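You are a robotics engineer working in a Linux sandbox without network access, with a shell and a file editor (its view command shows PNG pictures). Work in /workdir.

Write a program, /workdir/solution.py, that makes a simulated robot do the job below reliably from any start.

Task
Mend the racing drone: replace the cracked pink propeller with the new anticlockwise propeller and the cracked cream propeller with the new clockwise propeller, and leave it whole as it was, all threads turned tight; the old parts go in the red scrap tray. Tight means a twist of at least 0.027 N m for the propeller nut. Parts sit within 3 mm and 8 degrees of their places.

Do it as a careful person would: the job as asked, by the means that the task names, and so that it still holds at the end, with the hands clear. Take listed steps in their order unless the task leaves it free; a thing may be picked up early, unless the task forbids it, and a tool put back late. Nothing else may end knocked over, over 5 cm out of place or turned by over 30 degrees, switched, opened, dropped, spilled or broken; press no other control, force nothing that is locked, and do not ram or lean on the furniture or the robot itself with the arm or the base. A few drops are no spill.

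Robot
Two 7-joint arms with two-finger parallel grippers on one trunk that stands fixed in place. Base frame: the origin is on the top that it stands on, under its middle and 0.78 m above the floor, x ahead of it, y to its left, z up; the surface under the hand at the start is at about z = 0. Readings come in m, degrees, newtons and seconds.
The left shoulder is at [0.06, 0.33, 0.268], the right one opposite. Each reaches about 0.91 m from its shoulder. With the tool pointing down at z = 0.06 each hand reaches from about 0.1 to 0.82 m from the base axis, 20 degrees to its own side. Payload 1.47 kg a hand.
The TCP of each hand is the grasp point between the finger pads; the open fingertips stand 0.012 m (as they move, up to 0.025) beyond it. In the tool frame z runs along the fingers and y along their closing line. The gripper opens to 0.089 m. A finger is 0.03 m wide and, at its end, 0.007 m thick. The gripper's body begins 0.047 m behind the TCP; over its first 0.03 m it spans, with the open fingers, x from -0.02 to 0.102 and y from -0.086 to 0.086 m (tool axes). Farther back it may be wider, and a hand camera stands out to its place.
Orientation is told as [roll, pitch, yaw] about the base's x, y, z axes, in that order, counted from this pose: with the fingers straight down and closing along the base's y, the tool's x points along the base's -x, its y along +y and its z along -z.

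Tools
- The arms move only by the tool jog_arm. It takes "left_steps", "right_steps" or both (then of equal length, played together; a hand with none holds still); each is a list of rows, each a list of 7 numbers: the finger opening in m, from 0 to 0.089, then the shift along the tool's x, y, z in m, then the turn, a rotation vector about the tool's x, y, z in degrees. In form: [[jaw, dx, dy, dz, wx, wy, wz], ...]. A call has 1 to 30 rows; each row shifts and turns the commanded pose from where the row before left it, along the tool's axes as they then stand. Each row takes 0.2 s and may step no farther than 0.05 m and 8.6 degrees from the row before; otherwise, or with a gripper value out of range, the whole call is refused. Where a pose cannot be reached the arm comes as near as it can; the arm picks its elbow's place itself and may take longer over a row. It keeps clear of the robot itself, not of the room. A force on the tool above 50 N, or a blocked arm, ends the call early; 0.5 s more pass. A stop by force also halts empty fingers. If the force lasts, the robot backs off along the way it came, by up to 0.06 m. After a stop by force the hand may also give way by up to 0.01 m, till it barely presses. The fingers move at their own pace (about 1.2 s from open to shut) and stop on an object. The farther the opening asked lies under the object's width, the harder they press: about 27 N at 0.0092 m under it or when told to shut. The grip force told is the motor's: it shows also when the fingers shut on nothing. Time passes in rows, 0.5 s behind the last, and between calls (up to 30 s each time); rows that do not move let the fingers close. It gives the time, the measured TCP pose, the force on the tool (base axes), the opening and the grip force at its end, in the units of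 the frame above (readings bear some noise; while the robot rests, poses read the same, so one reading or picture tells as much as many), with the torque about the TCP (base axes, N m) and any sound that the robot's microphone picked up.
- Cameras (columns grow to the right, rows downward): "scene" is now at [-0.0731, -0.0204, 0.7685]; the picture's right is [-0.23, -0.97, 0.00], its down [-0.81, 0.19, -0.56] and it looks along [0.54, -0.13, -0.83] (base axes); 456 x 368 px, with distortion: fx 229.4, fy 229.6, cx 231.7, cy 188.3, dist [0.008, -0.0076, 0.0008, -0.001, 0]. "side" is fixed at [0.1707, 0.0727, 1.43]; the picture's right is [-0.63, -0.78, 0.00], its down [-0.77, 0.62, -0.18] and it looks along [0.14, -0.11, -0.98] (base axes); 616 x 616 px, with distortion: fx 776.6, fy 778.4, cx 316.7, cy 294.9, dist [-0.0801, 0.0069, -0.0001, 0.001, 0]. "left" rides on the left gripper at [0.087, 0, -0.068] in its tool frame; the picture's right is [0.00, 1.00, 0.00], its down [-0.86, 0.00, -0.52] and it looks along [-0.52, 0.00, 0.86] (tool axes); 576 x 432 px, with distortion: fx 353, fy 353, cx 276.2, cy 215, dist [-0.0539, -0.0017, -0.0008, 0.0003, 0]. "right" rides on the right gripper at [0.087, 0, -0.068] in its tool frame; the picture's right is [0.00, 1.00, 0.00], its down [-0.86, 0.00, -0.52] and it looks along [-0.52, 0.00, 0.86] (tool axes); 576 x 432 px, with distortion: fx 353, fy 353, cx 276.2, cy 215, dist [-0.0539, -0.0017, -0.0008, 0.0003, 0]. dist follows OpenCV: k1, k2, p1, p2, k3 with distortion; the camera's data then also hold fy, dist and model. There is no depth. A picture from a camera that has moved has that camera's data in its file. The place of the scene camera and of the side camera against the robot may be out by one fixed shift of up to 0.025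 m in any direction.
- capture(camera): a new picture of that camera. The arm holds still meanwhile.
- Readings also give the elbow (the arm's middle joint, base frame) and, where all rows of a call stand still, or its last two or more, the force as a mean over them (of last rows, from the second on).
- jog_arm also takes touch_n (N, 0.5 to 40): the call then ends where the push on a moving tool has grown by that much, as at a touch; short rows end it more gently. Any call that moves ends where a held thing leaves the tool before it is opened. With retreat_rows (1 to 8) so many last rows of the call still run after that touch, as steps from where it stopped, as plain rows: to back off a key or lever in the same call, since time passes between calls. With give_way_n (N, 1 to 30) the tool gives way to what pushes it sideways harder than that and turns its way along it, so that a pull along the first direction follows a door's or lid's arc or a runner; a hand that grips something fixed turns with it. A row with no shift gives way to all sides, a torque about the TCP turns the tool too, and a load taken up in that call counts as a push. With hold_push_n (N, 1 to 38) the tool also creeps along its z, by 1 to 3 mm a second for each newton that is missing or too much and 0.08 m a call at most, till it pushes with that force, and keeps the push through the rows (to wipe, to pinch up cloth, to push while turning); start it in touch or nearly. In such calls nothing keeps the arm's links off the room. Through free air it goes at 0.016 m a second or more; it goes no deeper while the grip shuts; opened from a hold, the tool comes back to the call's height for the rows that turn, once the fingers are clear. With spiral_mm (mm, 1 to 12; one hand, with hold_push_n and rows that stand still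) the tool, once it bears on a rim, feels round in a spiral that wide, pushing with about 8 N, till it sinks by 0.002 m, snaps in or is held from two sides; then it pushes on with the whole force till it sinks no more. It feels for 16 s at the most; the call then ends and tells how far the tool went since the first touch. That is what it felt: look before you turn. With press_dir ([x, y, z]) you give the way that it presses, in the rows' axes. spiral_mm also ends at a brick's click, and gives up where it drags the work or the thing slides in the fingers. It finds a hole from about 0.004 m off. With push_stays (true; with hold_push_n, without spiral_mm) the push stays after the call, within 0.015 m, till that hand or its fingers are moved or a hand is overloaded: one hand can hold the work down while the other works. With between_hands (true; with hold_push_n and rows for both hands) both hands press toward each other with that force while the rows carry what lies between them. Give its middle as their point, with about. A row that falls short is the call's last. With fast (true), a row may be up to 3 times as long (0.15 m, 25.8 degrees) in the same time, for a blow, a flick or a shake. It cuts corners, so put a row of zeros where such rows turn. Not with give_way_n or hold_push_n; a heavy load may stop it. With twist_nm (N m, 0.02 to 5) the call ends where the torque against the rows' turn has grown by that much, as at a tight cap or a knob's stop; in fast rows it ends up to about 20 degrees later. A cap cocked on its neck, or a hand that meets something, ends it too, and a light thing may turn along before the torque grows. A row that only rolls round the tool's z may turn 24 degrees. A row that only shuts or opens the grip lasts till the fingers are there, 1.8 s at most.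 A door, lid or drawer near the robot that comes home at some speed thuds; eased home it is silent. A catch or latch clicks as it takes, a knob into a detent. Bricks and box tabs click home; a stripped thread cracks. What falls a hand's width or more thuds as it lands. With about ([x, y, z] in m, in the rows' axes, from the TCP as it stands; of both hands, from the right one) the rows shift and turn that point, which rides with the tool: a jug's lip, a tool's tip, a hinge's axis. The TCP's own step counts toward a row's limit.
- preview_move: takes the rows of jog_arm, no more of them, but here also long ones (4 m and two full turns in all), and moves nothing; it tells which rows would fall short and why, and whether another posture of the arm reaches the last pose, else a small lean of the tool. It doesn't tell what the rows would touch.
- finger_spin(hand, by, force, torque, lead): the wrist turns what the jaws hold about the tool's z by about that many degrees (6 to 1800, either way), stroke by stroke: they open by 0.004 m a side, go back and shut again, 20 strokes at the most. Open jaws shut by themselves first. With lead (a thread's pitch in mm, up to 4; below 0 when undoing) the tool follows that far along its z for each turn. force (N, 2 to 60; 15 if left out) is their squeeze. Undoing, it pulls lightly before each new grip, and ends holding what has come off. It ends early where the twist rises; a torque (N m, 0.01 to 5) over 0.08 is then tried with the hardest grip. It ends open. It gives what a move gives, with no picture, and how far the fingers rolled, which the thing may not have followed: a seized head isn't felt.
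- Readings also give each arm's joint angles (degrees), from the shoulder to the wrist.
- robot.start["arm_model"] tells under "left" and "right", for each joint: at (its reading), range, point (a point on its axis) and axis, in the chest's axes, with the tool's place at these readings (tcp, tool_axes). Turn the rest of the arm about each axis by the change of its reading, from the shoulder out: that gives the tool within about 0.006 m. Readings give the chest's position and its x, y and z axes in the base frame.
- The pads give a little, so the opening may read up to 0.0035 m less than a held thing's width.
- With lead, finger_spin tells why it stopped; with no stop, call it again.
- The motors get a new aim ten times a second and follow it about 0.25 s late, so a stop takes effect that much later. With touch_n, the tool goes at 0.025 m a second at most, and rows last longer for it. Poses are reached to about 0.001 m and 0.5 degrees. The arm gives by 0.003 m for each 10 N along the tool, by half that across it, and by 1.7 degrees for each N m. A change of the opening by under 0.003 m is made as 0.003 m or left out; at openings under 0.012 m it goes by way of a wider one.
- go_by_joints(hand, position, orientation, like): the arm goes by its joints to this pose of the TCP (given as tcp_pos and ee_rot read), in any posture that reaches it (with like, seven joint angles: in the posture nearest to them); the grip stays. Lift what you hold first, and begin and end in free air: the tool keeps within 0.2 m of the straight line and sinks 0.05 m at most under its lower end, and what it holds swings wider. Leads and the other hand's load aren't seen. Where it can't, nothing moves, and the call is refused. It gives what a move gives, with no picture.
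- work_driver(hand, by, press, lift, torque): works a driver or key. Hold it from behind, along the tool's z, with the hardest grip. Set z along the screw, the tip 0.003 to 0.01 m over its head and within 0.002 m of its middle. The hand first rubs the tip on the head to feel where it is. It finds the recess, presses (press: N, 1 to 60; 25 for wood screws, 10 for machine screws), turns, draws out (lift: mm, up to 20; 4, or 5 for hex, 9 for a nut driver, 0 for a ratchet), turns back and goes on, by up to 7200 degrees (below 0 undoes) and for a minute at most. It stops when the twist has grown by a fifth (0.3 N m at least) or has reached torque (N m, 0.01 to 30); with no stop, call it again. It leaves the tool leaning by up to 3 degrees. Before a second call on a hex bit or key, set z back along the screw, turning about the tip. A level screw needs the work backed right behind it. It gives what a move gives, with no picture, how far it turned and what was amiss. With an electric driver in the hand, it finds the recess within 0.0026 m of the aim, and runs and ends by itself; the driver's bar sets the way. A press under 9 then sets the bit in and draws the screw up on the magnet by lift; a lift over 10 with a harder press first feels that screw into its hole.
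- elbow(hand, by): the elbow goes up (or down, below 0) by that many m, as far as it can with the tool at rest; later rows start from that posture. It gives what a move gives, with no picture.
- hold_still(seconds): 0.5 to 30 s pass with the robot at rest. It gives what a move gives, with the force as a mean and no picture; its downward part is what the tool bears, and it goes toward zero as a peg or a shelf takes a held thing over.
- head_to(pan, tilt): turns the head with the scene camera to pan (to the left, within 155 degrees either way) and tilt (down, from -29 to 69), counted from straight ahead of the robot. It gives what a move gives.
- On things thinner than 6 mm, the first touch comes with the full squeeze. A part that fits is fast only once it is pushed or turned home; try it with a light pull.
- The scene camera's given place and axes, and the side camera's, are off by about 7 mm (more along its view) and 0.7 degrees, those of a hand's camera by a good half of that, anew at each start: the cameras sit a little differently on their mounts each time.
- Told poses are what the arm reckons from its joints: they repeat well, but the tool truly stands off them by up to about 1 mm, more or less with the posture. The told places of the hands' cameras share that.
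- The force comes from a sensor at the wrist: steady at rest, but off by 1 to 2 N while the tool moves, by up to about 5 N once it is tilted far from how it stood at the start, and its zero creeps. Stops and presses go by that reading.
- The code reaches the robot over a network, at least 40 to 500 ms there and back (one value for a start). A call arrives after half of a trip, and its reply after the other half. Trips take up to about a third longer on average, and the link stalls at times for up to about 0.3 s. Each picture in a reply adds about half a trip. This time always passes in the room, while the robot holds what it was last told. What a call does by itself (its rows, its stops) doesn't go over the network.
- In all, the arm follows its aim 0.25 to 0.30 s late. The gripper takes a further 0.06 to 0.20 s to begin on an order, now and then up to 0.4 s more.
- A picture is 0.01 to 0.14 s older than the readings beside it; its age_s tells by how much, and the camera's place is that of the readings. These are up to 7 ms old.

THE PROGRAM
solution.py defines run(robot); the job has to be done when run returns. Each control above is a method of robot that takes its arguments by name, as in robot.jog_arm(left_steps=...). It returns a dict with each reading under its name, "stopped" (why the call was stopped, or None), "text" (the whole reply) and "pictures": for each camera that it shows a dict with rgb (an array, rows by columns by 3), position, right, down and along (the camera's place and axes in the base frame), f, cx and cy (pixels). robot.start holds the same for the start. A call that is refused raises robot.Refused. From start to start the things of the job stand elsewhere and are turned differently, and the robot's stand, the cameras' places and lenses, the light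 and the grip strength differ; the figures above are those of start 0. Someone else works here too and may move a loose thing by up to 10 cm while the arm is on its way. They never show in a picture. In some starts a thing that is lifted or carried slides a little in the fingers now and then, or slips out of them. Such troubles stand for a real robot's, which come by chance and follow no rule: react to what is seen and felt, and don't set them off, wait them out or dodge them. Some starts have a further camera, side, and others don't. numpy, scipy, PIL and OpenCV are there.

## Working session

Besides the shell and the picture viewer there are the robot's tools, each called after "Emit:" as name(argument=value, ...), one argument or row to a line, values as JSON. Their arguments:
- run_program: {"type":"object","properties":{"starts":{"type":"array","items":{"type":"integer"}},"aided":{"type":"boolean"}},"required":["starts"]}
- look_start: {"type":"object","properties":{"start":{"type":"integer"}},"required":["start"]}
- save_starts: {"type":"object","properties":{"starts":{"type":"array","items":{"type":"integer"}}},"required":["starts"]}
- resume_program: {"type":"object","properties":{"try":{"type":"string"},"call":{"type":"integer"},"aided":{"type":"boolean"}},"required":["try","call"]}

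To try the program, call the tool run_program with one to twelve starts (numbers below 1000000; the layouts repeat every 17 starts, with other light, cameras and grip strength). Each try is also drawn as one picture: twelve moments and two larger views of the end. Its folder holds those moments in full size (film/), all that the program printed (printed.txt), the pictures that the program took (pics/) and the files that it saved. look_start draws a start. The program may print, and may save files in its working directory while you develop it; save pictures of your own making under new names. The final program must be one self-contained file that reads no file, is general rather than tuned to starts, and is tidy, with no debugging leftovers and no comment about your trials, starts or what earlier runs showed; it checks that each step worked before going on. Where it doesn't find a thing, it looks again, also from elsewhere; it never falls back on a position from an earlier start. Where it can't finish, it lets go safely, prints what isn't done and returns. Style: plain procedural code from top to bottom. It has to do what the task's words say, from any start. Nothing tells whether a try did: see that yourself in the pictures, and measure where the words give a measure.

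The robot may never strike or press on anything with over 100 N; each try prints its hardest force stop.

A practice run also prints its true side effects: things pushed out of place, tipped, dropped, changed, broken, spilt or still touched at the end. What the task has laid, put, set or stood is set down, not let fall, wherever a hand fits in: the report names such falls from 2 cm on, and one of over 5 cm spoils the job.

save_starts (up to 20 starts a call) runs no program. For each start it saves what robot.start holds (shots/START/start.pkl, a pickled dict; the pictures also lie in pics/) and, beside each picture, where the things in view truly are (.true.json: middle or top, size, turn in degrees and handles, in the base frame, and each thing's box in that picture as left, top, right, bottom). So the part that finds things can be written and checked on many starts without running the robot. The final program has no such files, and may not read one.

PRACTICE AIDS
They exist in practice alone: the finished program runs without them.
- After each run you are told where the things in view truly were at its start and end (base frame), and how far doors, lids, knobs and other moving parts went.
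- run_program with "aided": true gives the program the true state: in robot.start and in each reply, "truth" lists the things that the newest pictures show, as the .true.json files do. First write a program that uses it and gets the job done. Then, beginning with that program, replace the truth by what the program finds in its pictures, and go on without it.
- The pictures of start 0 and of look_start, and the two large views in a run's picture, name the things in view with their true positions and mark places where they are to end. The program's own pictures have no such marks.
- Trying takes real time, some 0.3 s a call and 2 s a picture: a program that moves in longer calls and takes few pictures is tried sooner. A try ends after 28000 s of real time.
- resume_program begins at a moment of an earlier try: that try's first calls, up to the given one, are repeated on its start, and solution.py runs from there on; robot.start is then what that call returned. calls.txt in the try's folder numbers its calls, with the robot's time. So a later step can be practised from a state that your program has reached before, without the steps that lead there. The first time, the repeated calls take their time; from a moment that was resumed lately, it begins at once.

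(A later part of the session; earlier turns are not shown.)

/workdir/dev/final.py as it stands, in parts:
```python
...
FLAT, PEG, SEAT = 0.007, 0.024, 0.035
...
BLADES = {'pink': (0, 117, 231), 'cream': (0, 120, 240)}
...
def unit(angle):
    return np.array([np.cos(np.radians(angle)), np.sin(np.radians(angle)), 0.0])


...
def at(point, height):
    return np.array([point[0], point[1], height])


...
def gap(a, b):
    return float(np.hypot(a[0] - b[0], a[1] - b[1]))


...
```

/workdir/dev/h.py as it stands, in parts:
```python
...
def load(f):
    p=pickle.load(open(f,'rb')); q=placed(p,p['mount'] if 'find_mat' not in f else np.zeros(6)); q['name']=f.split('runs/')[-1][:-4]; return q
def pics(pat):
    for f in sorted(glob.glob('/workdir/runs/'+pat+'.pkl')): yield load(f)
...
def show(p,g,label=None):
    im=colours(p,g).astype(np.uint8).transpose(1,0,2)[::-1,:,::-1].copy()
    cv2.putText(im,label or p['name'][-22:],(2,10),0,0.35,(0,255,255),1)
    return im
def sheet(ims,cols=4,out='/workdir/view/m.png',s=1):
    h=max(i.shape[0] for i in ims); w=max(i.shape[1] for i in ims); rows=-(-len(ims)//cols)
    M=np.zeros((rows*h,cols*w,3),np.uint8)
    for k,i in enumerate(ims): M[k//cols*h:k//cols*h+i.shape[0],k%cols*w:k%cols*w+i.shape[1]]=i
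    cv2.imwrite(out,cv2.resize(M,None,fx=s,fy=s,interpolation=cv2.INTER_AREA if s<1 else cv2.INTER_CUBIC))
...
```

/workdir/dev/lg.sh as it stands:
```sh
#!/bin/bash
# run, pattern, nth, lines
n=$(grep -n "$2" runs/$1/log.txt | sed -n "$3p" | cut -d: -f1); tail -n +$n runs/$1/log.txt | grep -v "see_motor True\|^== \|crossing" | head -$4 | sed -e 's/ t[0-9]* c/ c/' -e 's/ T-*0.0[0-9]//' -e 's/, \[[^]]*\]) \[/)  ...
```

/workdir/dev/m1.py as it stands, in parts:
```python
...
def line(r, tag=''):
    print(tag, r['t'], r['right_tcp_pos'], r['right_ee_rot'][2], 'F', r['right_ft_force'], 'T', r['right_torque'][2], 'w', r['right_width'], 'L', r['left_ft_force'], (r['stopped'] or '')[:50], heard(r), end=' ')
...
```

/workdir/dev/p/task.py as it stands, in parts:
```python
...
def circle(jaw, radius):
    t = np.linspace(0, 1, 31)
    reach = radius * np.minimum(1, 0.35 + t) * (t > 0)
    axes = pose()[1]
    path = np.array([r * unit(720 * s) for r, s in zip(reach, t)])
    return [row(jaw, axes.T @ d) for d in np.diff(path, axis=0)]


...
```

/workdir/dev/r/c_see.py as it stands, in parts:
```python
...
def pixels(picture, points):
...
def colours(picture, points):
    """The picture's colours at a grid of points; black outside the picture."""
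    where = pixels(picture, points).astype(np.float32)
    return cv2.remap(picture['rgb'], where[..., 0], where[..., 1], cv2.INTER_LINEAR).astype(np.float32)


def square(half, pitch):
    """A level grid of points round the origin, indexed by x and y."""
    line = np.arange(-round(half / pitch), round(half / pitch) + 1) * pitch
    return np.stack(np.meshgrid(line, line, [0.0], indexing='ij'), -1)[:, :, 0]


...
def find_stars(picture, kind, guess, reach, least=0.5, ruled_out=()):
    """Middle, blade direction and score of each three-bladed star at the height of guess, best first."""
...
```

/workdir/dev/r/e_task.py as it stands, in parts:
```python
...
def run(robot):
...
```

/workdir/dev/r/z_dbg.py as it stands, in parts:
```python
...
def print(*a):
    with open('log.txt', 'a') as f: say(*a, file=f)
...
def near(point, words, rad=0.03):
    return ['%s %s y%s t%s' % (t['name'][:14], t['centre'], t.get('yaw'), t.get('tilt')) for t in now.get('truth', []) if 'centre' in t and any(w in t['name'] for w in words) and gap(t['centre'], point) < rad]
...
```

```bash
cd /workdir; python - <<'E'
import json,glob
seen={}
for f in glob.glob('shots/0/*.true.json')+glob.glob('shots/0/pics/*.true.json')+glob.glob('start0/pics/*.true.json'):
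    d=json.load(open(f)); d=d if isinstance(d,list) else d.get('things',d)
    for t in d:
        if 'centre' in t: seen[(t['name'],tuple(t['centre']))]=t
for (n,c),t in sorted(seen.items(),key=lambda k:k[0][1][1]):
    if -0.7<c[1]<0.5 and c[2]<0.3 and not any(w in n for w in ('motor','nut','cracked')): print(n,c,t.get('size'),end='; ')
E
cat > /tmp/v.py <<'E'
exec(open('/workdir/dev/h.py').read())
g=np.array([0.40,-0.1,0])+square(0.55,0.0008)[330:1100]
acc=np.zeros(g.shape); w=np.zeros(g.shape[:2])
for p in list(pics('047_start124/*_find_loose'))+list(pics('047_start124/*_find_tray'))+list(pics('047_start124/*_find_drone')):
    px=pixels(p,g); ok=(px[...,0]>0)&(px[...,0]<575)&(px[...,1]>0)&(px[...,1]<285)|((px[...,0]>0)&(px[...,0]<120)|(px[...,0]>440)&(px[...,0]<575))&(px[...,1]>0)&(px[...,1]<400)
    k=ok/(0.02+np.linalg.norm((g-p['eye'])[...,:2],axis=-1)); c=colours(p,g); m=k>w; acc[m]=c[m]; w=np.maximum(w,k)
im=acc.astype(np.uint8)[::-1,::-1,::-1].copy()
for x in np.arange(0.2,0.71,0.1):
    r=int((g[-1,0,0]-x)/0.0008); cv2.putText(im,'%.1f'%x,(0,r),0,0.5,(0,255,255)); cv2.line(im,(0,r),(30,r),(0,255,255))
for y in np.arange(-0.6,0.41,0.1):
    c=int((g[0,-1,1]-y)/0.0008); cv2.putText(im,'%.1f'%y,(c,30),0,0.5,(0,255,255)); cv2.line(im,(c,0),(c,20),(0,255,255))
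cv2.imwrite('view/m.png',im)
E
python /tmp/v.py
```

```text
soldering iron cord (0.485, -0.627, 0.037) None; soldering iron (0.663, -0.542, 0.113) [0.017, 0.017, 0.188]; red scrap tray (0.295, -0.505, 0.013) [0.16, 0.16, 0.025]; drinking glass (0.605, -0.438, 0.052) [0.078, 0.076, 0.103]; clockwise propeller (0.461, -0.05, 0.035) [0.114, 0.106, 0.008]; anticlockwise propeller (0.332, -0.046, 0.035) [0.104, 0.113, 0.008]; clockwise propeller (0.561, 0.146, 0.024) [0.108, 0.11, 0.008]; anticlockwise propeller (0.52, 0.27, 0.024) [0.108, 0.107, 0.008]; 
```

View /workdir/view/m.png

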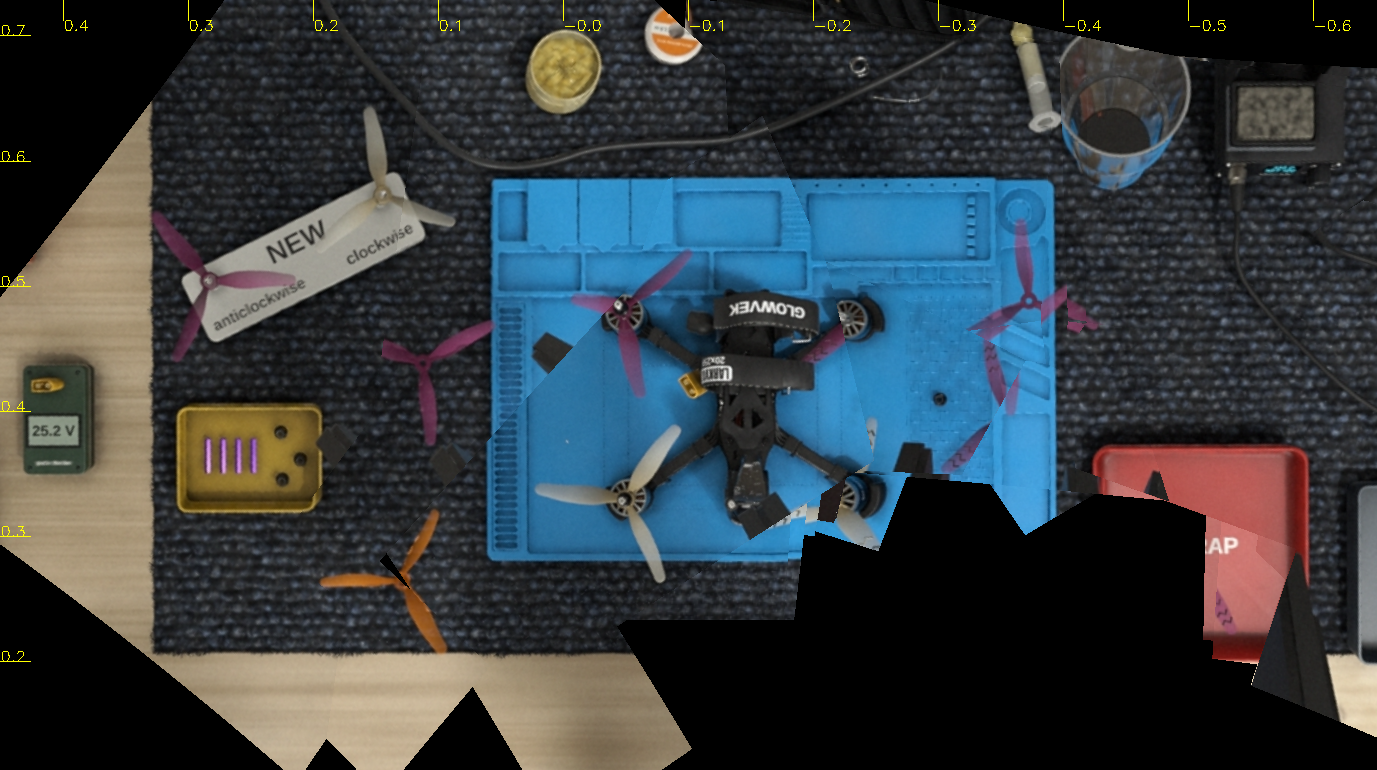

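```bash
cd /workdir; for r in 047_start127 047_start9 047_start120; do echo == $r; grep -v "see_motor True" runs/$r/log.txt | grep -m1 -B4 -A3 "slipped" | cut -c1-150; done; grep -h -B3 -A1 "nut slipped" runs/03[5-9]*/log.txt runs/040*/log.txt | cut -c1-150; cat > /tmp/v.py <<'E'
exec(open('/workdir/dev/h.py').read())
ims=[]
for r,c in (('047_start9',(0.375,-0.307)),('047_start134',(0.393,-0.248))):
    ps=[p for p in pics(r+'/*_see_nut') if any('nut' in t['name'] and gap(t['centre'],c)<0.005 for t in p['truth'])]
    ps=sorted(ps,key=lambda p:gap(p['reading']['right_tcp_pos'],c))
    far=[p for p in ps if p['eye'][2]>0.22]; near=[p for p in ps if p['eye'][2]<0.22]
    for p in near[:2]+far[:2]:
        im=show(p,at(c,FLAT)+square(0.05,0.00028)); cv2.circle(im,(179,179),30,(0,255,0),1); ims.append(im)
sheet(ims,4)
E
python /tmp/v.py
```

```text
== 047_start127
   touch False t526 c232 [0.2843, -0.184, 0.0659] h-56 w0.0240 F[-0.4, 0.0, -0.4] T0.00
   turn_rotor True t531 c237 [0.2837, -0.1839, 0.0902] h-62 w0.0300 F[-0.5, 0.2, -0.2] T0.01
   block  t540 c240 [0.2838, -0.184, 0.0902] h-62 w0.0300 F[-0.5, 0.1, -0.5] T0.00
    !! t643 c266 [0.3567, -0.2472, 0.0384] h-49 w0.0043 F[-0.6, 0.0, -0.5] T0.00 jog_arm stopped in row 4 (right hand): the held thing left the tool; 
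While taking off the cream nut: the nut slipped out of the fingers.
== let_go () t643 c266 [0.3567, -0.2472, 0.0384] h-49 w0.0043 F[-0.6, 0.0, -0.5] T0.00
== remove_nut (cream) t653 c271 [0.3567, -0.2468, 0.0922] h-49 w0.0243 F[-0.6, -0.2, -0.6] T0.00
   touch False t662 c278 [0.2822, -0.1831, 0.0656] h-44 w0.0243 F[-0.8, -0.3, -0.4] T0.00
== 047_start9
   feel_top 0.0478 t51 c30 [0.4748, -0.2831, 0.0805] h-89 w0.0000 F[-0.5, 0.2, -0.4] T0.01
   touch False t56 c34 [0.4752, -0.2834, 0.0664] h-77 w0.0242 F[-0.1, 0.0, 0.0] T0.00
   turn_rotor True t63 c39 [0.475, -0.2839, 0.0912] h-89 w0.0304 F[0.4, 0.4, -0.4] T0.00
   block  t72 c42 [0.475, -0.2842, 0.0913] h-89 w0.0304 F[0.0, 0.4, -0.1] T0.00
While taking off the pink nut: the nut slipped out of the fingers.
== let_go () t184 c68 [0.4136, -0.3496, 0.0389] h-68 w0.0031 F[-0.2, -0.2, -0.3] T0.00
== remove_nut (pink) t195 c73 [0.4139, -0.3497, 0.0921] h-68 w0.0242 F[0.1, 0.6, 0.1] T0.01
   touch False t206 c80 [0.4776, -0.2837, 0.0669] h-70 w0.0242 F[0.3, 0.8, 0.1] T0.01
== 047_start120
   find_hub ([0.5419, 0.1708, 0.0265], 0.2796) guess [0.5406, 0.1716, 0.0265] ['anticlockwise  [0.552, 0.17, 0.024] y-73.0 t0']
   touch False t301 c139 [0.5391, 0.1463, 0.0317] h-6 w0.0885 F[-0.4, -0.2, -0.2] T0.01
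   take_prop  t303 c140 [0.5386, 0.1456, 0.0321] h-6 w0.0788 F[-0.6, 0.3, 0.4] T0.01
    !! t310 c144 [0.4701, 0.0818, 0.1256] h11 w0.0718 F[-0.6, -0.1, 0.0] T0.00 jog_arm stopped in row 3 (right hand): the held thing left the tool; th
While fitting the new pink propeller: the propeller slipped out of the fingers.
== let_go () t310 c144 [0.4701, 0.0818, 0.1256] h11 w0.0718 F[-0.6, -0.1, 0.0] T0.00
== fit_prop (pink) t312 c146 [0.4701, 0.0818, 0.1256] h11 w0.0885 F[-0.5, -0.1, -0.1] T0.00
   find_loose ([0.425, 0.0865, 0.024], 217.1, [0.469, 0.0823, 0.3606]) ['anticlockwise  [0.41, 0.087, 0.004] y118.0 t0']
```

View /workdir/view/m.png

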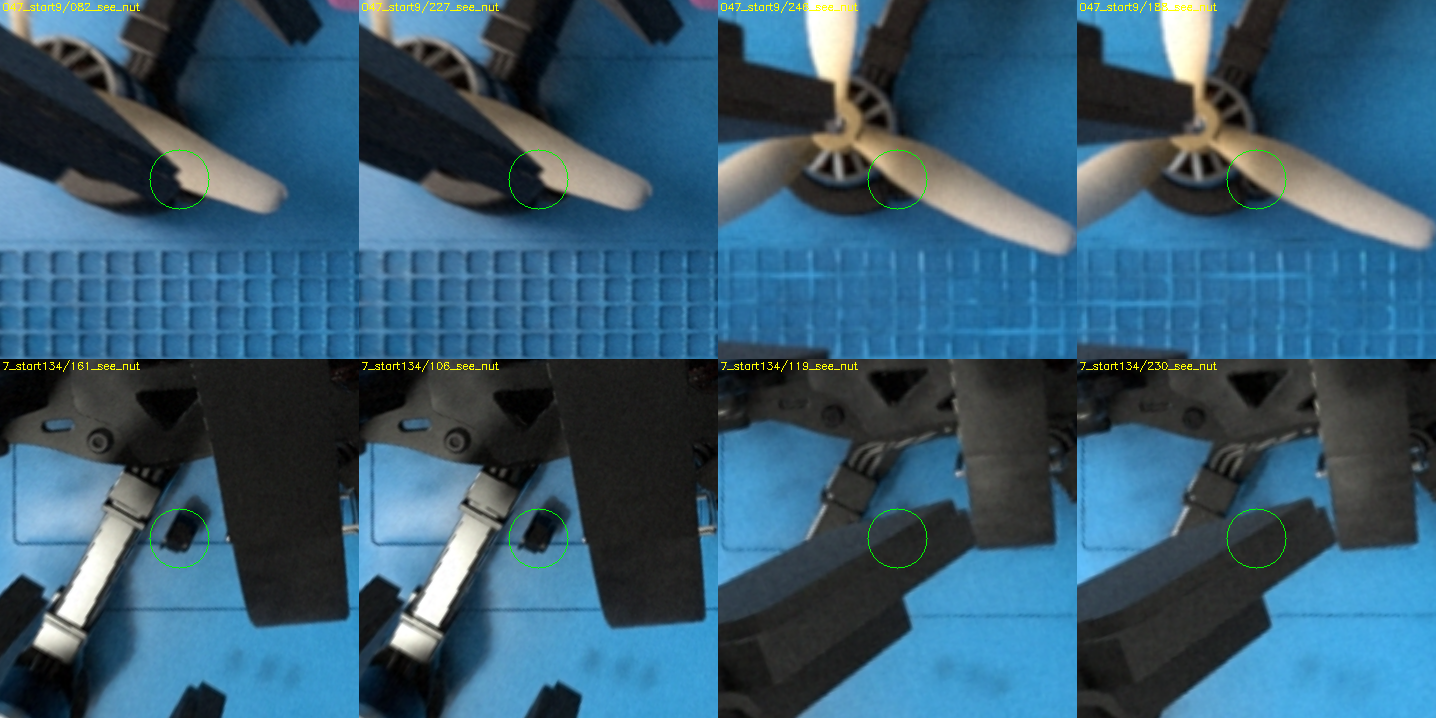

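```bash
cd /workdir; dev/lg.sh 047_start120 "prop.*slipped" 1 62 135 | sed 's/While fitting the new pink propeller//; s/anticlockwise  //' ; echo; dev/lg.sh 047_start124 DROP 2 40 135| sed 's/While fitting the new pink propeller//; s/anticlockwise  //'
```

```text
: the propeller slipped out of the fingers.
   find_loose ([0.425, 0.0865, 0.024], 217.1) ['[0.41, 0.087, 0.004] y118.0 t0']
   see_dropped ([0.4234, 0.0857, 0.0181], (335.2, 215.2, 455.2)) c159 [0.4278, 0.0024, 0.1968] h42 w0.0304 F[-0.1, 0.4, 0.8]
   touch True c163 [0.4643, 0.0671, 0.0248] h-25 w0.0277 F[-0.4, -0.2, 0.2]
   pinch_prop  c177 [0.4639, 0.0665, 0.172] h-25 w0.0023 F[-0.1, 0.0, -0.2]
   touch True c180 [0.4793, -0.5143, 0.0392] h-89 w0.0023 F[0.0, -0.5, 0.8]
   lay_prop_flat  c182 [0.4784, -0.5144, 0.1272] h-89 w0.0889 F[-0.3, -0.1, -0.4]
   find_loose ([0.4944, -0.4694, 0.024], 121.9) ['[0.495, -0.457, 0.008] y24.0 t2']
   find_hub ([0.4961, -0.4675, 0.0095], 0.2952) guess [0.4943, -0.4676, 0.0095] ['[0.495, -0.457, 0.008] y24.0 t2']
   touch True c189 [0.4851, -0.4894, 0.0372] h-28 w0.0889 F[-0.7, 0.0, 0.6]
   touch True c190 [0.4852, -0.4898, 0.0369] h-28 w0.0889 F[0.2, 0.2, 1.5]
: the fingers do not get hold of the propeller.
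   find_loose ([0.4946, -0.4673, 0.024], 122) ['[0.495, -0.457, 0.008] y24.0 t2']
   see_dropped ([0.495, -0.4679, 0.0092], (241.8, 361.8, 121.8)) c205 [0.4043, -0.501, 0.1965] h-26 w0.0296 F[-0.3, 1.0, 0.1]
   touch True c209 [0.4742, -0.5078, 0.0298] h-118 w0.0269 F[-0.2, 0.2, 0.7]
   pinch_prop  c223 [0.4727, -0.5065, 0.1709] h-118 w0.0016 F[0.0, -0.1, -0.2]
   touch True c226 [0.4802, -0.514, 0.0428] h-88 w0.0016 F[0.0, -0.3, 1.1]
   lay_prop_flat  c228 [0.4785, -0.5144, 0.1267] h-89 w0.0889 F[-0.2, -0.1, -0.2]
   find_loose ([0.4976, -0.4706, 0.024], 122.3) ['[0.498, -0.458, 0.008] y24.0 t1']
: the pink propeller is no longer where it was.
   find_loose ([0.4225, -0.4537, 0.024], 109.1) ['[0.424, -0.445, 0.008] y10.0 t3']
   find_hub ([0.4228, -0.4555, 0.0095], 0.3014) guess [0.4222, -0.4559, 0.0095] ['[0.424, -0.445, 0.008] y10.0 t3']
   touch False c251 [0.4064, -0.4738, 0.0223] h-41 w0.0889 F[0.1, 0.2, 0.2]
   take_prop  c252 [0.4067, -0.4747, 0.0234] h-41 w0.0764 F[-1.3, -1.9, 2.6]
    !! c253 [0.4066, -0.4739, 0.0338] h-41 w0.0780 F[0.1, 0.0, 0.1] jog_arm stopped in row 5 (right hand): the held thing left the tool
: the propeller slipped out of the fingers.
   find_loose ([0.4304, -0.4589, 0.024], 100.7) ['[0.435, -0.447, 0.008] y2.0 t3']
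   see_dropped ([0.4314, -0.4582, 0.0068], (220.1, 340.1, 100.1)) c268 [0.3545, -0.4905, 0.1968] h-28 w0.0304 F[-0.6, 1.2, 0.4]
   touch True c272 [0.3974, -0.4878, 0.0299] h-140 w0.0273 F[-0.3, -0.1, 0.7]
    !! c276 [0.387, -0.4952, 0.0419] h-140 w0.0000 F[-0.2, 0.3, -0.3] jog_arm stopped in row 5 (right hand): the held thing left the to
: the propeller slipped out of the fingers.
   find_loose ([0.4343, -0.4671, 0.024], 88.83) ['[0.443, -0.456, 0.008] y-9.0 t2']
   see_dropped ([0.4362, -0.4658, 0.0102], (329, 209, 88.97)) c291 [0.3581, -0.4973, 0.197] h-29 w0.0300 F[-0.2, 1.2, 0.2]
   touch True c295 [0.3973, -0.4873, 0.0281] h-151 w0.0269 F[-0.1, 0.3, 0.6]
    !! c305 [0.3975, -0.488, 0.0842] h-151 w0.0000 F[-0.2, 0.1, -0.1] jog_arm stopped in row 4 (right hand): the held thing left the to
: the propeller slipped out of the fingers.
   find_loose ([0.4432, -0.4961, 0.024], 63.46) ['[0.455, -0.491, 0.011] y-34.0 t16']
   see_dropped ([0.4456, -0.4959, 0.0058], (63.4, 183.4, 303.4)) c320 [0.3653, -0.5225, 0.1967] h-32 w0.0300 F[-0.2, 1.3, 0.3]
   touch True c324 [0.4665, -0.4557, 0.03] h64 w0.0269 F[0.4, 0.2, 0.6]
   pinch_prop  c338 [0.4669, -0.4563, 0.1721] h63 w0.0023 F[0.0, 0.3, 0.0]
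   touch False c341 [0.4785, -0.5138, 0.0388] h-89 w0.0023 F[-0.1, 0.3, -0.1]
   touch True c342 [0.4786, -0.5137, 0.0245] h-89 w0.0023 F[0.0, 0.1, 0.2]
   lay_prop_flat  c344 [0.4788, -0.5142, 0.127] h-89 w0.0889 F[-0.1, 0.3, -0.2]
   find_loose ([0.4899, -0.468, 0.024], 247.3) ['[0.482, -0.473, 0.008] y149.0 t2']
   find_hub ([0.4913, -0.4666, 0.0095], 0.3014) guess [0.489, -0.4665, 0.0095] ['[0.482, -0.473, 0.008] y149.0 t2']
   touch True c351 [0.4819, -0.49, 0.0374] h-22 w0.0889 F[0.0, 0.2, 0.5]
   touch True c352 [0.4821, -0.49, 0.0368] h-22 w0.0889 F[-1.2, 0.4, 1.6]
: the fingers do not get hold of the propeller.
   find_loose ([0.4898, -0.4659, 0.024], 247.7) ['[0.482, -0.473, 0.008] y149.0 t2']
   see_dropped ([0.493, -0.4665, 0.0082], (367.5, 247.5, 487.5)) c367 [0.405, -0.4998, 0.1973] h-26 w0.0296 F[-0.2, 1.3, 0.3]
   touch True c371 [0.5376, -0.4595, 0.0333] h7 w0.0269 F[-0.5, 0.6, 0.7]
: the fingers do not get hold of the propeller.
   find_loose ([0.4892, -0.4671, 0.024], 246.9) ['[0.482, -0.474, 0.008] y149.0 t2']
   see_dropped ([0.4928, -0.4677, 0.0083], (247.1, 367.1, 487.1)) c388 [0.405, -0.5011, 0.1971] h-26 w0.0300 F[-0.1, 1.4, 0.2]
   touch True c392 [0.5376, -0.4625, 0.0333] h7 w0.0269 F[-0.6, 0.1, 0.6]
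: the fingers do not get hold of the propeller.
Stopped: nine attempts have failed. Not done: fitting the new pink propeller; tightening the pink nut; taking off the cream nut; scrapp
END c400 [0.343, -0.3879, 0.2971] h-12 w0.0242 F[-0.2, 1.3, 0.2] T-0.10
clockwise prop [0.461, -0.149, 0.035] y-88.0 t0
[0.481, -0.475, 0.008] y148.0 t2
[0.332, -0.149, 0.035] y-88.0 t0
propeller nut [0.472, -0.155, 0.041] y-88.0 t0

DROP propeller c154 [0.4489, 0.0945, 0.1273] h44 w0.0792 F[0.4, 0.4, 0.1]
    !! c155 [0.4489, 0.0944, 0.1269] h44 w0.0887 F[0.3, 0.2, -0.1] jog_arm  ['heard: thud']
: the propeller slipped out of the fingers.
   find_loose ([0.4397, 0.1109, 0.024], 62.43) ['[0.449, 0.119, 0.004] y-35.0 t0']
   see_dropped ([0.4391, 0.1121, 0.0062], (182.3, 302.3, 62.26)) c171 [0.4428, 0.0277, 0.1969] h43 w0.0300 F[0.2, 0.6, -0.3]
   touch True c175 [0.3935, 0.1105, 0.0254] h-178 w0.0268 F[0.1, -0.1, 0.5]
   pinch_prop  c189 [0.3955, 0.11, 0.1721] h-178 w0.0025 F[0.3, 0.5, 0.0]
   touch True c193 [0.4735, -0.4157, 0.0407] h-89 w0.0025 F[0.4, 0.1, 1.1]
   lay_prop_flat  c195 [0.4723, -0.4154, 0.1274] h-89 w0.0887 F[0.4, 0.4, 0.1]
   find_loose ([0.487, -0.3747, 0.024], 121.1) ['[0.489, -0.361, 0.008] y23.0 t2']
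   find_hub ([0.4877, -0.3717, 0.0095], 0.2425) guess [0.4861, -0.3725, 0.0095] ['[0.489, -0.361, 0.008] y23.0 t2']
   touch True c202 [0.475, -0.3936, 0.0311] h-29 w0.0887 F[0.0, 0.2, 0.1]
   touch True c203 [0.4752, -0.3939, 0.0279] h-29 w0.0887 F[-0.7, 0.9, 1.1]
: the fingers do not get hold of the propeller.
   find_loose ([0.487, -0.3724, 0.024], 121.3) ['[0.489, -0.361, 0.008] y23.0 t2']
   see_dropped ([0.4878, -0.3728, 0.009], (360.9, 240.9, 120.9)) c218 [0.4043, -0.4208, 0.1969] h-15 w0.0300 F[0.6, 0.4, -0.1]
   touch True c222 [0.5322, -0.373, 0.0301] h1 w0.0268 F[-0.5, 0.5, 1.1]
   pinch_prop  c236 [0.4698, -0.3707, 0.1715] h1 w0.0008 F[0.3, 0.4, 0.0]
: the propeller slipped out of the fingers.
   find_loose ([0.5038, -0.3771, 0.024], -2.982) ['[0.516, -0.38, 0.008] y-101.0 t0']
   see_dropped ([0.5057, -0.3751, 0.0093], (-2.893, 117.1, 237.1)) c254 [0.4038, -0.4247, 0.1975] h-15 w0.0300 F[0.7, 0.4, 0.1]
   touch True c258 [0.5506, -0.3775, 0.0566] h-3 w0.0268 F[-0.6, 0.5, 0.7]
: the fingers do not get hold of the propeller.
   find_loose ([0.5042, -0.3771, 0.024], -2.954) ['[0.516, -0.38, 0.008] y-101.0 t0']
   see_dropped ([0.5056, -0.3752, 0.0097], (-2.694, 117.3, 237.3)) c275 [0.4039, -0.4256, 0.1967] h-15 w0.0300 F[0.7, 0.5, 0.1]
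   touch True c279 [0.4854, -0.3345, 0.03] h117 w0.0268 F[0.0, 0.6, 0.7]
   pinch_prop  c293 [0.4702, -0.3358, 0.172] h117 w0.0015 F[-0.1, 0.4, 0.1]
    !! c297 [0.4729, -0.4155, 0.0444] h-88 w0.0000 F[0.3, 0.3, 0.0] jog_arm stopped in row 6 (right hand): the held thing left the tool
: the propeller slipped out of the fingers.
   find_loose ([0.4966, -0.3732, 0.024], 124.5) ['[0.498, -0.36, 0.008] y27.0 t1']
   see_dropped ([0.4974, -0.3713, 0.0111], (364.3, 244.3, 124.3)) c312 [0.4069, -0.4222, 0.1974] h-15 w0.0300 F[0.3, 0.0, -0.4]
   touch True c316 [0.5412, -0.3686, 0.0301] h4 w0.0268 F[-0.2, 0.7, 0.9]
   pinch_prop  c330 [0.4736, -0.3674, 0.1724] h4 w0.0011 F[0.1, 0.5, -0.2]
    !! c331 [0.4746, -0.3879, 0.1719] h-35 w0.0000 F[0.2, 0.3, 0.0] jog_arm stopped in row 6 (right hand): the held thing left the tool
: the propeller slipped out of the fingers.
   find_loose ([0.4564, -0.3598, 0.024], 306) ['[0.459, -0.369, 0.007] y-152.0 t3']
   see_dropped ([0.4562, -0.3582, 0.0083], (545.9, 305.9, 425.9)) c344 [0.3911, -0.41, 0.1969] h-14 w0.0300 F[0.3, 0.3, -0.2]
   touch True c348 [0.4111, -0.3632, 0.03] h6 w0.0268 F[0.0, 0.3, 0.6]
    !! c352 [0.4122, -0.3622, 0.0478] h6 w0.0000 F[0.3, 0.3, 0.0] jog_arm stopped in row 3 (right hand): the held thing left the tool; 
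: the propeller slipped out of the fingers.
```

```bash
cd /workdir; cat > /tmp/v.py <<'E'
exec(open('/workdir/dev/h.py').read())
ims=[]
def pick(run,kind,flip,pat='pick_prop',n=1):
    w='anticlockwise' if kind=='pink' else 'clockwise'; k=0
    for p in pics(run+'/*_'+pat):
        ts=[t for t in p['truth'] if t['name'].startswith(w) and 'centre' in t and t['centre'][2]<0.013 and (t.get('tilt',0)>170 if flip else t.get('tilt',0)<6)]
        if not ts: continue
        s=find_stars(p,kind,at(ts[0]['centre'],ts[0]['centre'][2]),0.03,0.4)
        if not s: continue
        hub,b,_=s[0]; g=square(0.07,0.0004); g=hub+g@Rotation.from_euler('z',b,degrees=True).as_matrix().T
        ims.append(show(p,g,'%s %s %s'%(run[-3:],kind,'flip' if flip else 'up'))); k+=1
        if k>=n: return
pick('047_start124','pink',0); pick('047_start121','pink',1); pick('046_start120','cream',0); pick('046_start132','cream',1)
pick('047_start124','pink',0,'see_dropped'); pick('047_start121','pink',1,'see_dropped'); pick('046_start120','cream',0,'pinch_prop'); pick('046_start132','cream',1,'pinch_prop')
sheet(ims,4)
E
python /tmp/v.py
```

```text
(no output)
```

View /workdir/view/m.png

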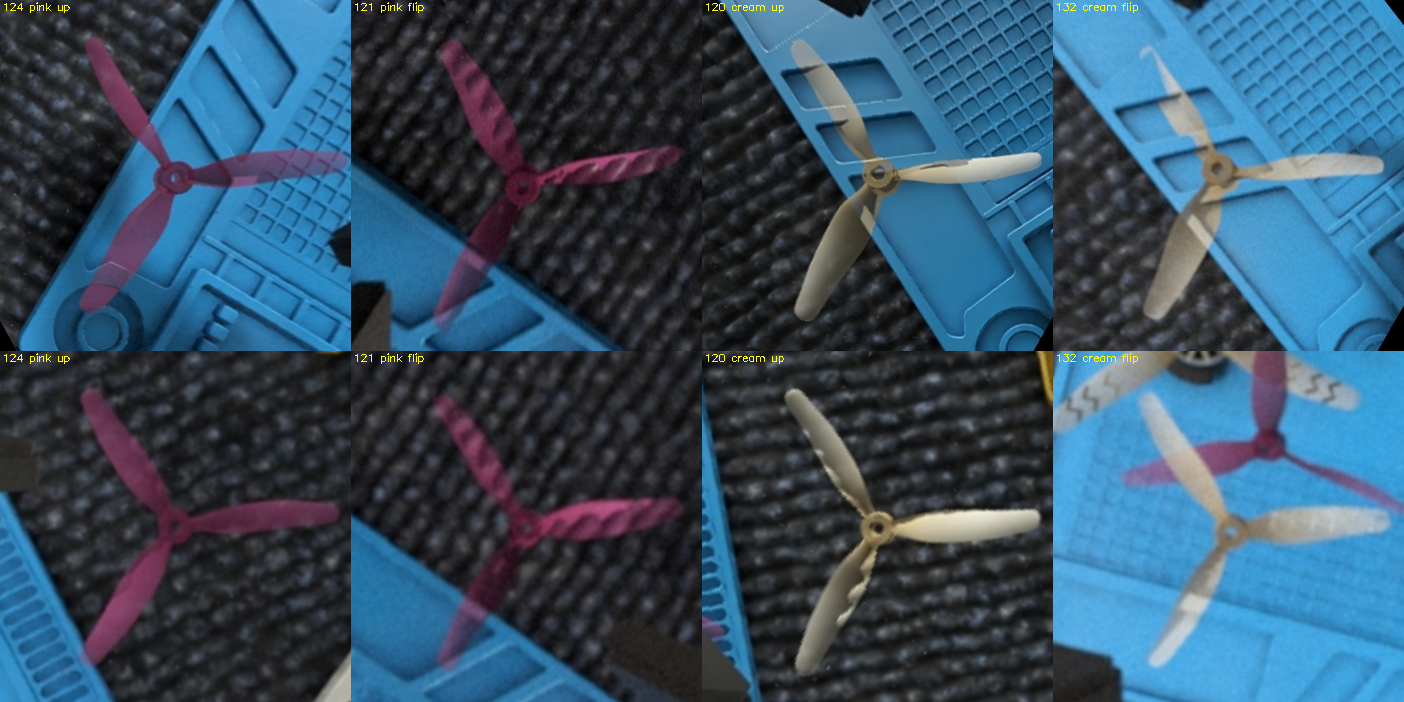

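```bash
cd /workdir; cat > /tmp/v.py <<'E'
exec(open('/workdir/dev/h.py').read())
import collections
def sweep(picture,kind,hub,blade):
    out=[]
    across=np.linspace(-0.013,0.013,53)
    for angle in np.add(BLADES[kind],blade+122.5-np.mean(BLADES[kind])):
        mids=[]
        for radii in (np.linspace(0.020,0.034,15),np.linspace(0.052,0.060,15)):
            strip=hub+radii[:,None,None]*unit(angle)+across[:,None]*unit(angle+90)
            red=colours(picture,strip)[...,0].mean(0)
            floor=np.percentile(red,15); w=np.clip((red-floor)/(np.percentile(red,90)-floor)*3-0.8,0,1)
            mids.append(np.degrees(w@across/w.sum()/radii.mean()))
        out.append(mids[0]-mids[1])
    return out
R=collections.defaultdict(list)
for run in ('046_*','047_*'):
  for pat in ('find_loose','see_dropped','pinch_prop','pick_prop'):
    for p in pics(run+'/*_'+pat):
      for kind,w in (('pink','anticlockwise'),('cream','clockwise')):
        for t in p['truth']:
            if t['name'].startswith(w) and 'centre' in t and t['centre'][2]<0.013 and min(t.get('tilt',0),180-t.get('tilt',0))<8 and gap(t['centre'],p['eye'])<0.1:
                s=find_stars(p,kind,at(t['centre'],t['centre'][2]),0.03,0.6)
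                if s: R[kind,t.get('tilt',0)>90,pat=='pick_prop',t['centre'][2]<0.0065].append(np.mean(sweep(p,kind,*s[0][:2])))
for k in sorted(R): print(k,len(R[k]),np.percentile(R[k],[0,10,50,90,100]).round(1))
E
python /tmp/v.py
```

```text
('cream', False, False, False) 29 [-2.5 -1.7 -0.9  2.   2.8]
('cream', False, False, True) 34 [-7.  -1.  -0.6  0.8  1.2]
('cream', False, True, False) 6 [-2.4 -2.2 -1.6 -1.1 -0.8]
('cream', True, False, False) 10 [1.8 1.9 2.2 4.4 4.9]
('cream', True, True, False) 1 [2. 2. 2. 2. 2.]
('pink', False, False, False) 74 [-7.  -0.1  0.2  1.4  3.6]
('pink', False, False, True) 14 [-3.1  0.5  1.1  4.8  5.9]
('pink', False, True, False) 6 [0.2 0.2 0.5 1.4 2.1]
('pink', True, False, False) 31 [-3.5 -3.  -1.6 -1.1 -0.3]
('pink', True, False, True) 7 [-0.8 -0.7 -0.5  0.1  0.6]
('pink', True, True, False) 7 [-5.6 -4.3 -1.8 -1.7 -1.7]
```

```bash
cd /workdir; sed -n 188,194p runs/047_start123/calls.txt | cut -c1-250; python - <<'E'
import pickle,glob
s=pickle.load(open('shots/0/start.pkl','rb'))
m=s['arm_model']['right']; print([j['range'] for j in m['joints']] if 'joints' in m else m)
for f in sorted(glob.glob('runs/047_start123/*.pkl')):
    p=pickle.load(open(f,'rb')); r=p['reading']; c=p['now'].get('calls',0)
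    if 165<c<208: print(f[-20:],c,r['right_tcp_pos'],r['right_joint angles'] if 'right_joint angles' in r else [k for k in r if 'joint' in k], r['text'][:150].replace('\n','|'))
E
dev/lg.sh 047_start16 DROP 1 12;  dev/lg.sh 047_start129 DROP 2 30 | sed 's/While fitting the new pink propeller//; s/anticlockwise  //'; dev/lg.sh 047_start125 "DROP nut" 2 26
```

```text
188 420.1 s jog_arm
189 424.2 s jog_arm
190 425.2 s jog_arm
191 426.1 s jog_arm
192 427.0 s jog_arm
193 428.6 s jog_arm
194 430.1 s jog_arm
{'at': [-59.91, -25.05, 30.44, 124.22, 12.63, 78.06, 145.46], 'range': [[-175.0, 175.0], [-116.0, 118.0], [-175.0, 175.0], [-3.0, 181.0], [-175.0, 175.0], [-95.0, 178.0], [-175.0, 175.0]], 'point': [[0.06, -0.33, 0.0], [0.06, -0.33, 0.0], [-0.0022, -0.2227, 0.2655], [0.0414, -0.2448, 0.2846], [0.3399, -0.4298, 0.2875], [0.3399, -0.4298, 0.2875], [0.4024, -0.4729, 0.1904]], 'axis': [[0.0, 0.0, 1.0], [0.8652, 0.5013, 0.0], [-0.2123, 0.3664, 0.9059], [0.5159, 0.8293, -0.2145], [0.8056, -0.5549, -0.2076], [0.5671, 0.8236, -0.0007], [-0.001, -0.0001, -1.0]], 'slides': [False, False, False, False, False, False, False], 'tcp': [0.4022, -0.4729, 0.0406], 'tool_axes': [[-1.0, 0.0002, 0.001], [0.0002, 1.0, -0.0001], [-0.001, -0.0001, -1.0]]}
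3/028_find_loose.pkl 167 [0.3467, -0.0883, 0.2571] [39.6, -41.8, 0.6, 159.7, 0.7, 31.2, -0.3] t: 385.1|left_tcp_pos: [0.1999, 0.5501, 0.2497]|left_ee_rot: [-0.1, 0.0, 149.8]|left_ft_force: [0.1, 0.6, -0.1]|left_torque: [-0.08, 0.03, 0.01]|left_
/029_see_dropped.pkl 169 [0.2736, -0.0795, 0.1969] [38.0, -50.8, 17.1, 173.1, 25.9, 27.1, -16.8] t: 388.0|left_tcp_pos: [0.1999, 0.5501, 0.2497]|left_ee_rot: [-0.1, 0.0, 149.8]|left_ft_force: [0.2, 0.5, -0.2]|left_torque: [-0.07, 0.03, 0.01]|left_
/030_see_dropped.pkl 171 [0.3441, -0.1637, 0.1964] [18.7, -50.6, 17.1, 172.9, 26.1, 27.3, -17.4] t: 389.8|left_tcp_pos: [0.2, 0.5501, 0.2497]|left_ee_rot: [-0.1, 0.0, 149.8]|left_ft_force: [0.1, 0.5, -0.3]|left_torque: [-0.07, 0.02, 0.02]|left_wid
3/031_find_loose.pkl 202 [0.3541, -0.3282, 0.2567] [0.6, -67.0, -0.3, 170.0, -0.4, 46.0, 0.5] t: 443.8|left_tcp_pos: [0.1999, 0.5501, 0.2497]|left_ee_rot: [-0.1, 0.0, 149.8]|left_ft_force: [-0.2, 0.1, 0.0]|left_torque: [-0.01, -0.02, 0.01]|left
23/032_pick_prop.pkl 205 [0.4666, -0.3215, 0.076] [1.7, 3.3, -0.5, 141.4, 0.0, 35.2, -59.1] t: 450.7|left_tcp_pos: [0.1999, 0.5501, 0.2497]|left_ee_rot: [-0.1, 0.0, 149.8]|left_ft_force: [-0.4, 0.2, -0.1]|left_torque: [-0.03, -0.05, 0.01]|lef
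DROP propeller c118 [0.3683, -0.3109, 0.1264] h98 w0.0792 F[0.3, 0.3, -0.2]
While fitting the new pink propeller: the propeller slipped out of the fingers.
   find_loose ([0.3417, -0.3096, 0.024], 235.8) ['anticlockwise  [0.342, -0.3, 0.049] y9.0 t57']
   see_dropped ([0.3409, -0.3181, 0.0592], (232.2, 352.2, 112.2)) c137 [0.2846, -0.3661, 0.1969] h-9 w0.0296 F[0.6, -1.1, 1.1]
   touch False c141 [0.3132, -0.3538, 0.0616] h-128 w0.0296 F[0.3, -0.2, 0.0]
While fitting the new pink propeller: the fingers do not get hold of the propeller.
   find_loose ([0.3418, -0.3093, 0.024], 235.9) ['anticlockwise  [0.342, -0.3, 0.049] y9.0 t57']
   see_dropped ([0.3398, -0.3195, 0.0535], (233.6, 353.6, 473.6)) c161 [0.2847, -0.3656, 0.1968] h-9 w0.0300 F[0.5, -1.3, 1.1]
While fitting the new pink propeller: the right hand met something on its way.
   find_loose ([0.3416, -0.3095, 0.024], 235.8) ['anticlockwise  [0.342, -0.3, 0.049] y9.0 t57']
   see_dropped ([0.3407, -0.318, 0.0588], (232.2, 352.2, 112.2)) c182 [0.2847, -0.3663, 0.1963] h-9 w0.0300 F[0.7, -1.2, 1.0]
   touch False c186 [0.3133, -0.3534, 0.0612] h-128 w0.0268 F[0.3, 0.0, 0.3]
DROP propeller c154 [0.4427, -0.0035, 0.1273] h70 w0.0787 F[-0.3, 0.3, -0.4]
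: the propeller slipped out of the fingers.
   find_loose ([0.4208, 0.0005, 0.024], 92.19) ['[0.424, 0.01, 0.013] y-4.0 t17']
   see_dropped ([0.4202, 0.0008, 0.0086], (93.31, 333.3, 213.3)) c169 [0.4137, -0.0829, 0.1964] h35 w0.0297 F[1.1, 0.4, 0.0]
   touch True c173 [0.4171, 0.0457, 0.0304] h93 w0.0272 F[-1.2, 0.4, 1.2]
    !! c176 [0.4179, 0.0469, 0.0419] h93 w0.0000 F[-0.3, 0.5, 0.0] jog_arm stopped in row 6 (right hand): the held thing left the tool; the 
: the propeller slipped out of the fingers.
   find_loose ([0.4224, 0.0028, 0.024], 86.47) ['[0.428, 0.009, 0.009] y-10.0 t6']
   see_dropped ([0.4228, 0.0004, 0.0067], (87.59, 207.6, 327.6)) c191 [0.4156, -0.0809, 0.1971] h35 w0.0300 F[1.2, 0.2, 0.3]
   touch True c195 [0.3833, -0.0201, 0.0281] h28 w0.0269 F[-0.5, 0.3, 1.0]
    !! c208 [0.382, -0.021, 0.1266] h27 w0.0000 F[-0.6, 0.4, 0.0] jog_arm stopped in row 2 (right hand): the held thing left the tool; the c
: the propeller slipped out of the fingers.
   find_loose ([0.4772, 0.0052, 0.024], 170.4) ['[0.492, 0.007, 0.019] y-48.0 t31']
   see_dropped ([0.4802, 0.0048, 0.0261], (45.3, 165.3, 285.3)) c225 [0.4386, 0.0415, 0.1968] h44 w0.0300 F[0.7, 0.3, 0.1]
   touch True c229 [0.5116, 0.0366, 0.0357] h45 w0.0269 F[-0.8, -0.2, 1.2]
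: the fingers do not get hold of the propeller.
   find_loose ([0.4765, 0.0051, 0.024], 169) ['[0.492, 0.006, 0.018] y-50.0 t28']
   see_dropped ([0.4789, 0.004, 0.0205], (408, 168, 288)) c248 [0.3947, -0.0603, 0.1972] h39 w0.0300 F[1.2, 0.4, -0.1]
   touch True c252 [0.4931, -0.0393, 0.0636] h-72 w0.0269 F[-0.3, 0.4, 1.2]
    !! c254 [0.4927, -0.0391, 0.0641] h-72 w0.0000 F[-0.2, 0.4, 0.4] jog_arm stopped in row 1 (right hand): the held thing left the tool; th
: the fingers do not get hold of the propeller.
: the loose pink propeller is not to be seen.
: the loose pink propeller is not to be seen.
: the loose pink propeller is not to be seen.
: the loose pink propeller is not to be seen.
Stopped: nine attempts have failed. Not done: fitting the new pink propeller; tightening the pink nut; taking off the cream nut; scrapping t
END c376 [0.3407, -0.2985, 0.2974] h6 w0.0241 F[1.8, 0.5, 0.0]
clockwise prop [0.479, -0.044, 0.035] y172.0 t0
[0.492, 0.009, 0.024] y-58.0 t32
[0.332, -0.047, 0.035] y-88.0 t0
DROP nut c513 [0.3607, -0.366, 0.0511] h-72 w0.0091 F[0.1, 0.4, -0.4]
While tightening the cream nut: the right hand met something on its way.
   touch False c528 [0.323, -0.337, 0.0658] h-69 w0.0237 F[0.2, 0.3, -0.1]
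   turn_rotor False c533 [0.3229, -0.3365, 0.0899] h-97 w0.0299 F[0.1, 0.4, -0.2]
   find_nut ([0.4054, -0.403, 0.007], [0.5, 0.866, 0.0], 6.939e-18) #93 []
   find_nut ([0.4923, -0.3941, 0.007], [0.0, 0.0, 1.0], 0.2898) #94 []
   find_nut ([0.4949, -0.3841, 0.007], [0.0, 0.0, 1.0], 0.1938) #97 []
   find_nut ([0.5071, -0.3019, 0.007], [-0.0, -1.0, 0.0], 0.3474) #98 []
   find_nut ([0.4979, -0.2914, 0.007], [-0.6428, -0.766, 0.0], 0.04093) #101 []
   find_nut ([0.3706, -0.3709, 0.007], [0.0, 0.0, -1.0], 0.1838) #102 ['propeller nut [0.361, -0.366, 0.007] y8.0 t0']
   find_nut ([0.3602, -0.3665, 0.007], [0.0, 0.0, 1.0], 0.8127) #105 ['propeller nut [0.361, -0.366, 0.007] y8.0 t0']
   touch False c582 [0.3221, -0.3368, 0.0658] h-67 w0.0239 F[0.1, 0.2, -0.2]
   turn_rotor False c587 [0.3218, -0.3374, 0.0894] h-96 w0.0299 F[0.2, 0.2, -0.3]
   touch False c592 [0.3601, -0.3667, 0.0343] h-72 w0.0200 F[0.1, 0.2, -0.1]
   touch True c593 [0.36, -0.3666, 0.0284] h-72 w0.0200 F[0.1, 0.3, -0.2]
   pick_nut 0.0284 c595 [0.3597, -0.3657, 0.085] h-72 w0.0081 F[-0.1, 0.2, -0.3]
While tightening the cream nut: the left hand does not get between the blades.
   touch True c619 [0.3974, -0.4027, 0.0282] h-77 w0.0081 F[-0.3, 0.1, 0.2]
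   park_nut  c621 [0.3973, -0.4023, 0.0766] h-77 w0.0244 F[0.0, 0.0, -0.4]
   touch False c630 [0.3215, -0.3376, 0.0652] h-67 w0.0244 F[0.2, 0.0, -0.4]
   turn_rotor False c635 [0.3215, -0.3377, 0.0898] h-97 w0.0299 F[0.0, 0.0, -0.4]
   find_nut ([0.3964, -0.4033, 0.007], [0.0, 0.0, 1.0], 0.8623) #113 ['propeller nut [0.397, -0.403, 0.007] y-19.0 t0']
   touch False c646 [0.3968, -0.4029, 0.0354] h-77 w0.0200 F[0.3, -0.1, -0.2]
   touch True c647 [0.3962, -0.4027, 0.0285] h-77 w0.0200 F[-0.3, -0.3, 0.3]
   pick_nut 0.0285 c649 [0.3958, -0.4028, 0.0844] h-77 w0.0081 F[0.2, 0.0, -0.5]
   block  c654 [0.3205, -0.3374, 0.0852] h-37 w0.0081 F[0.3, 0.1, -0.4]
```

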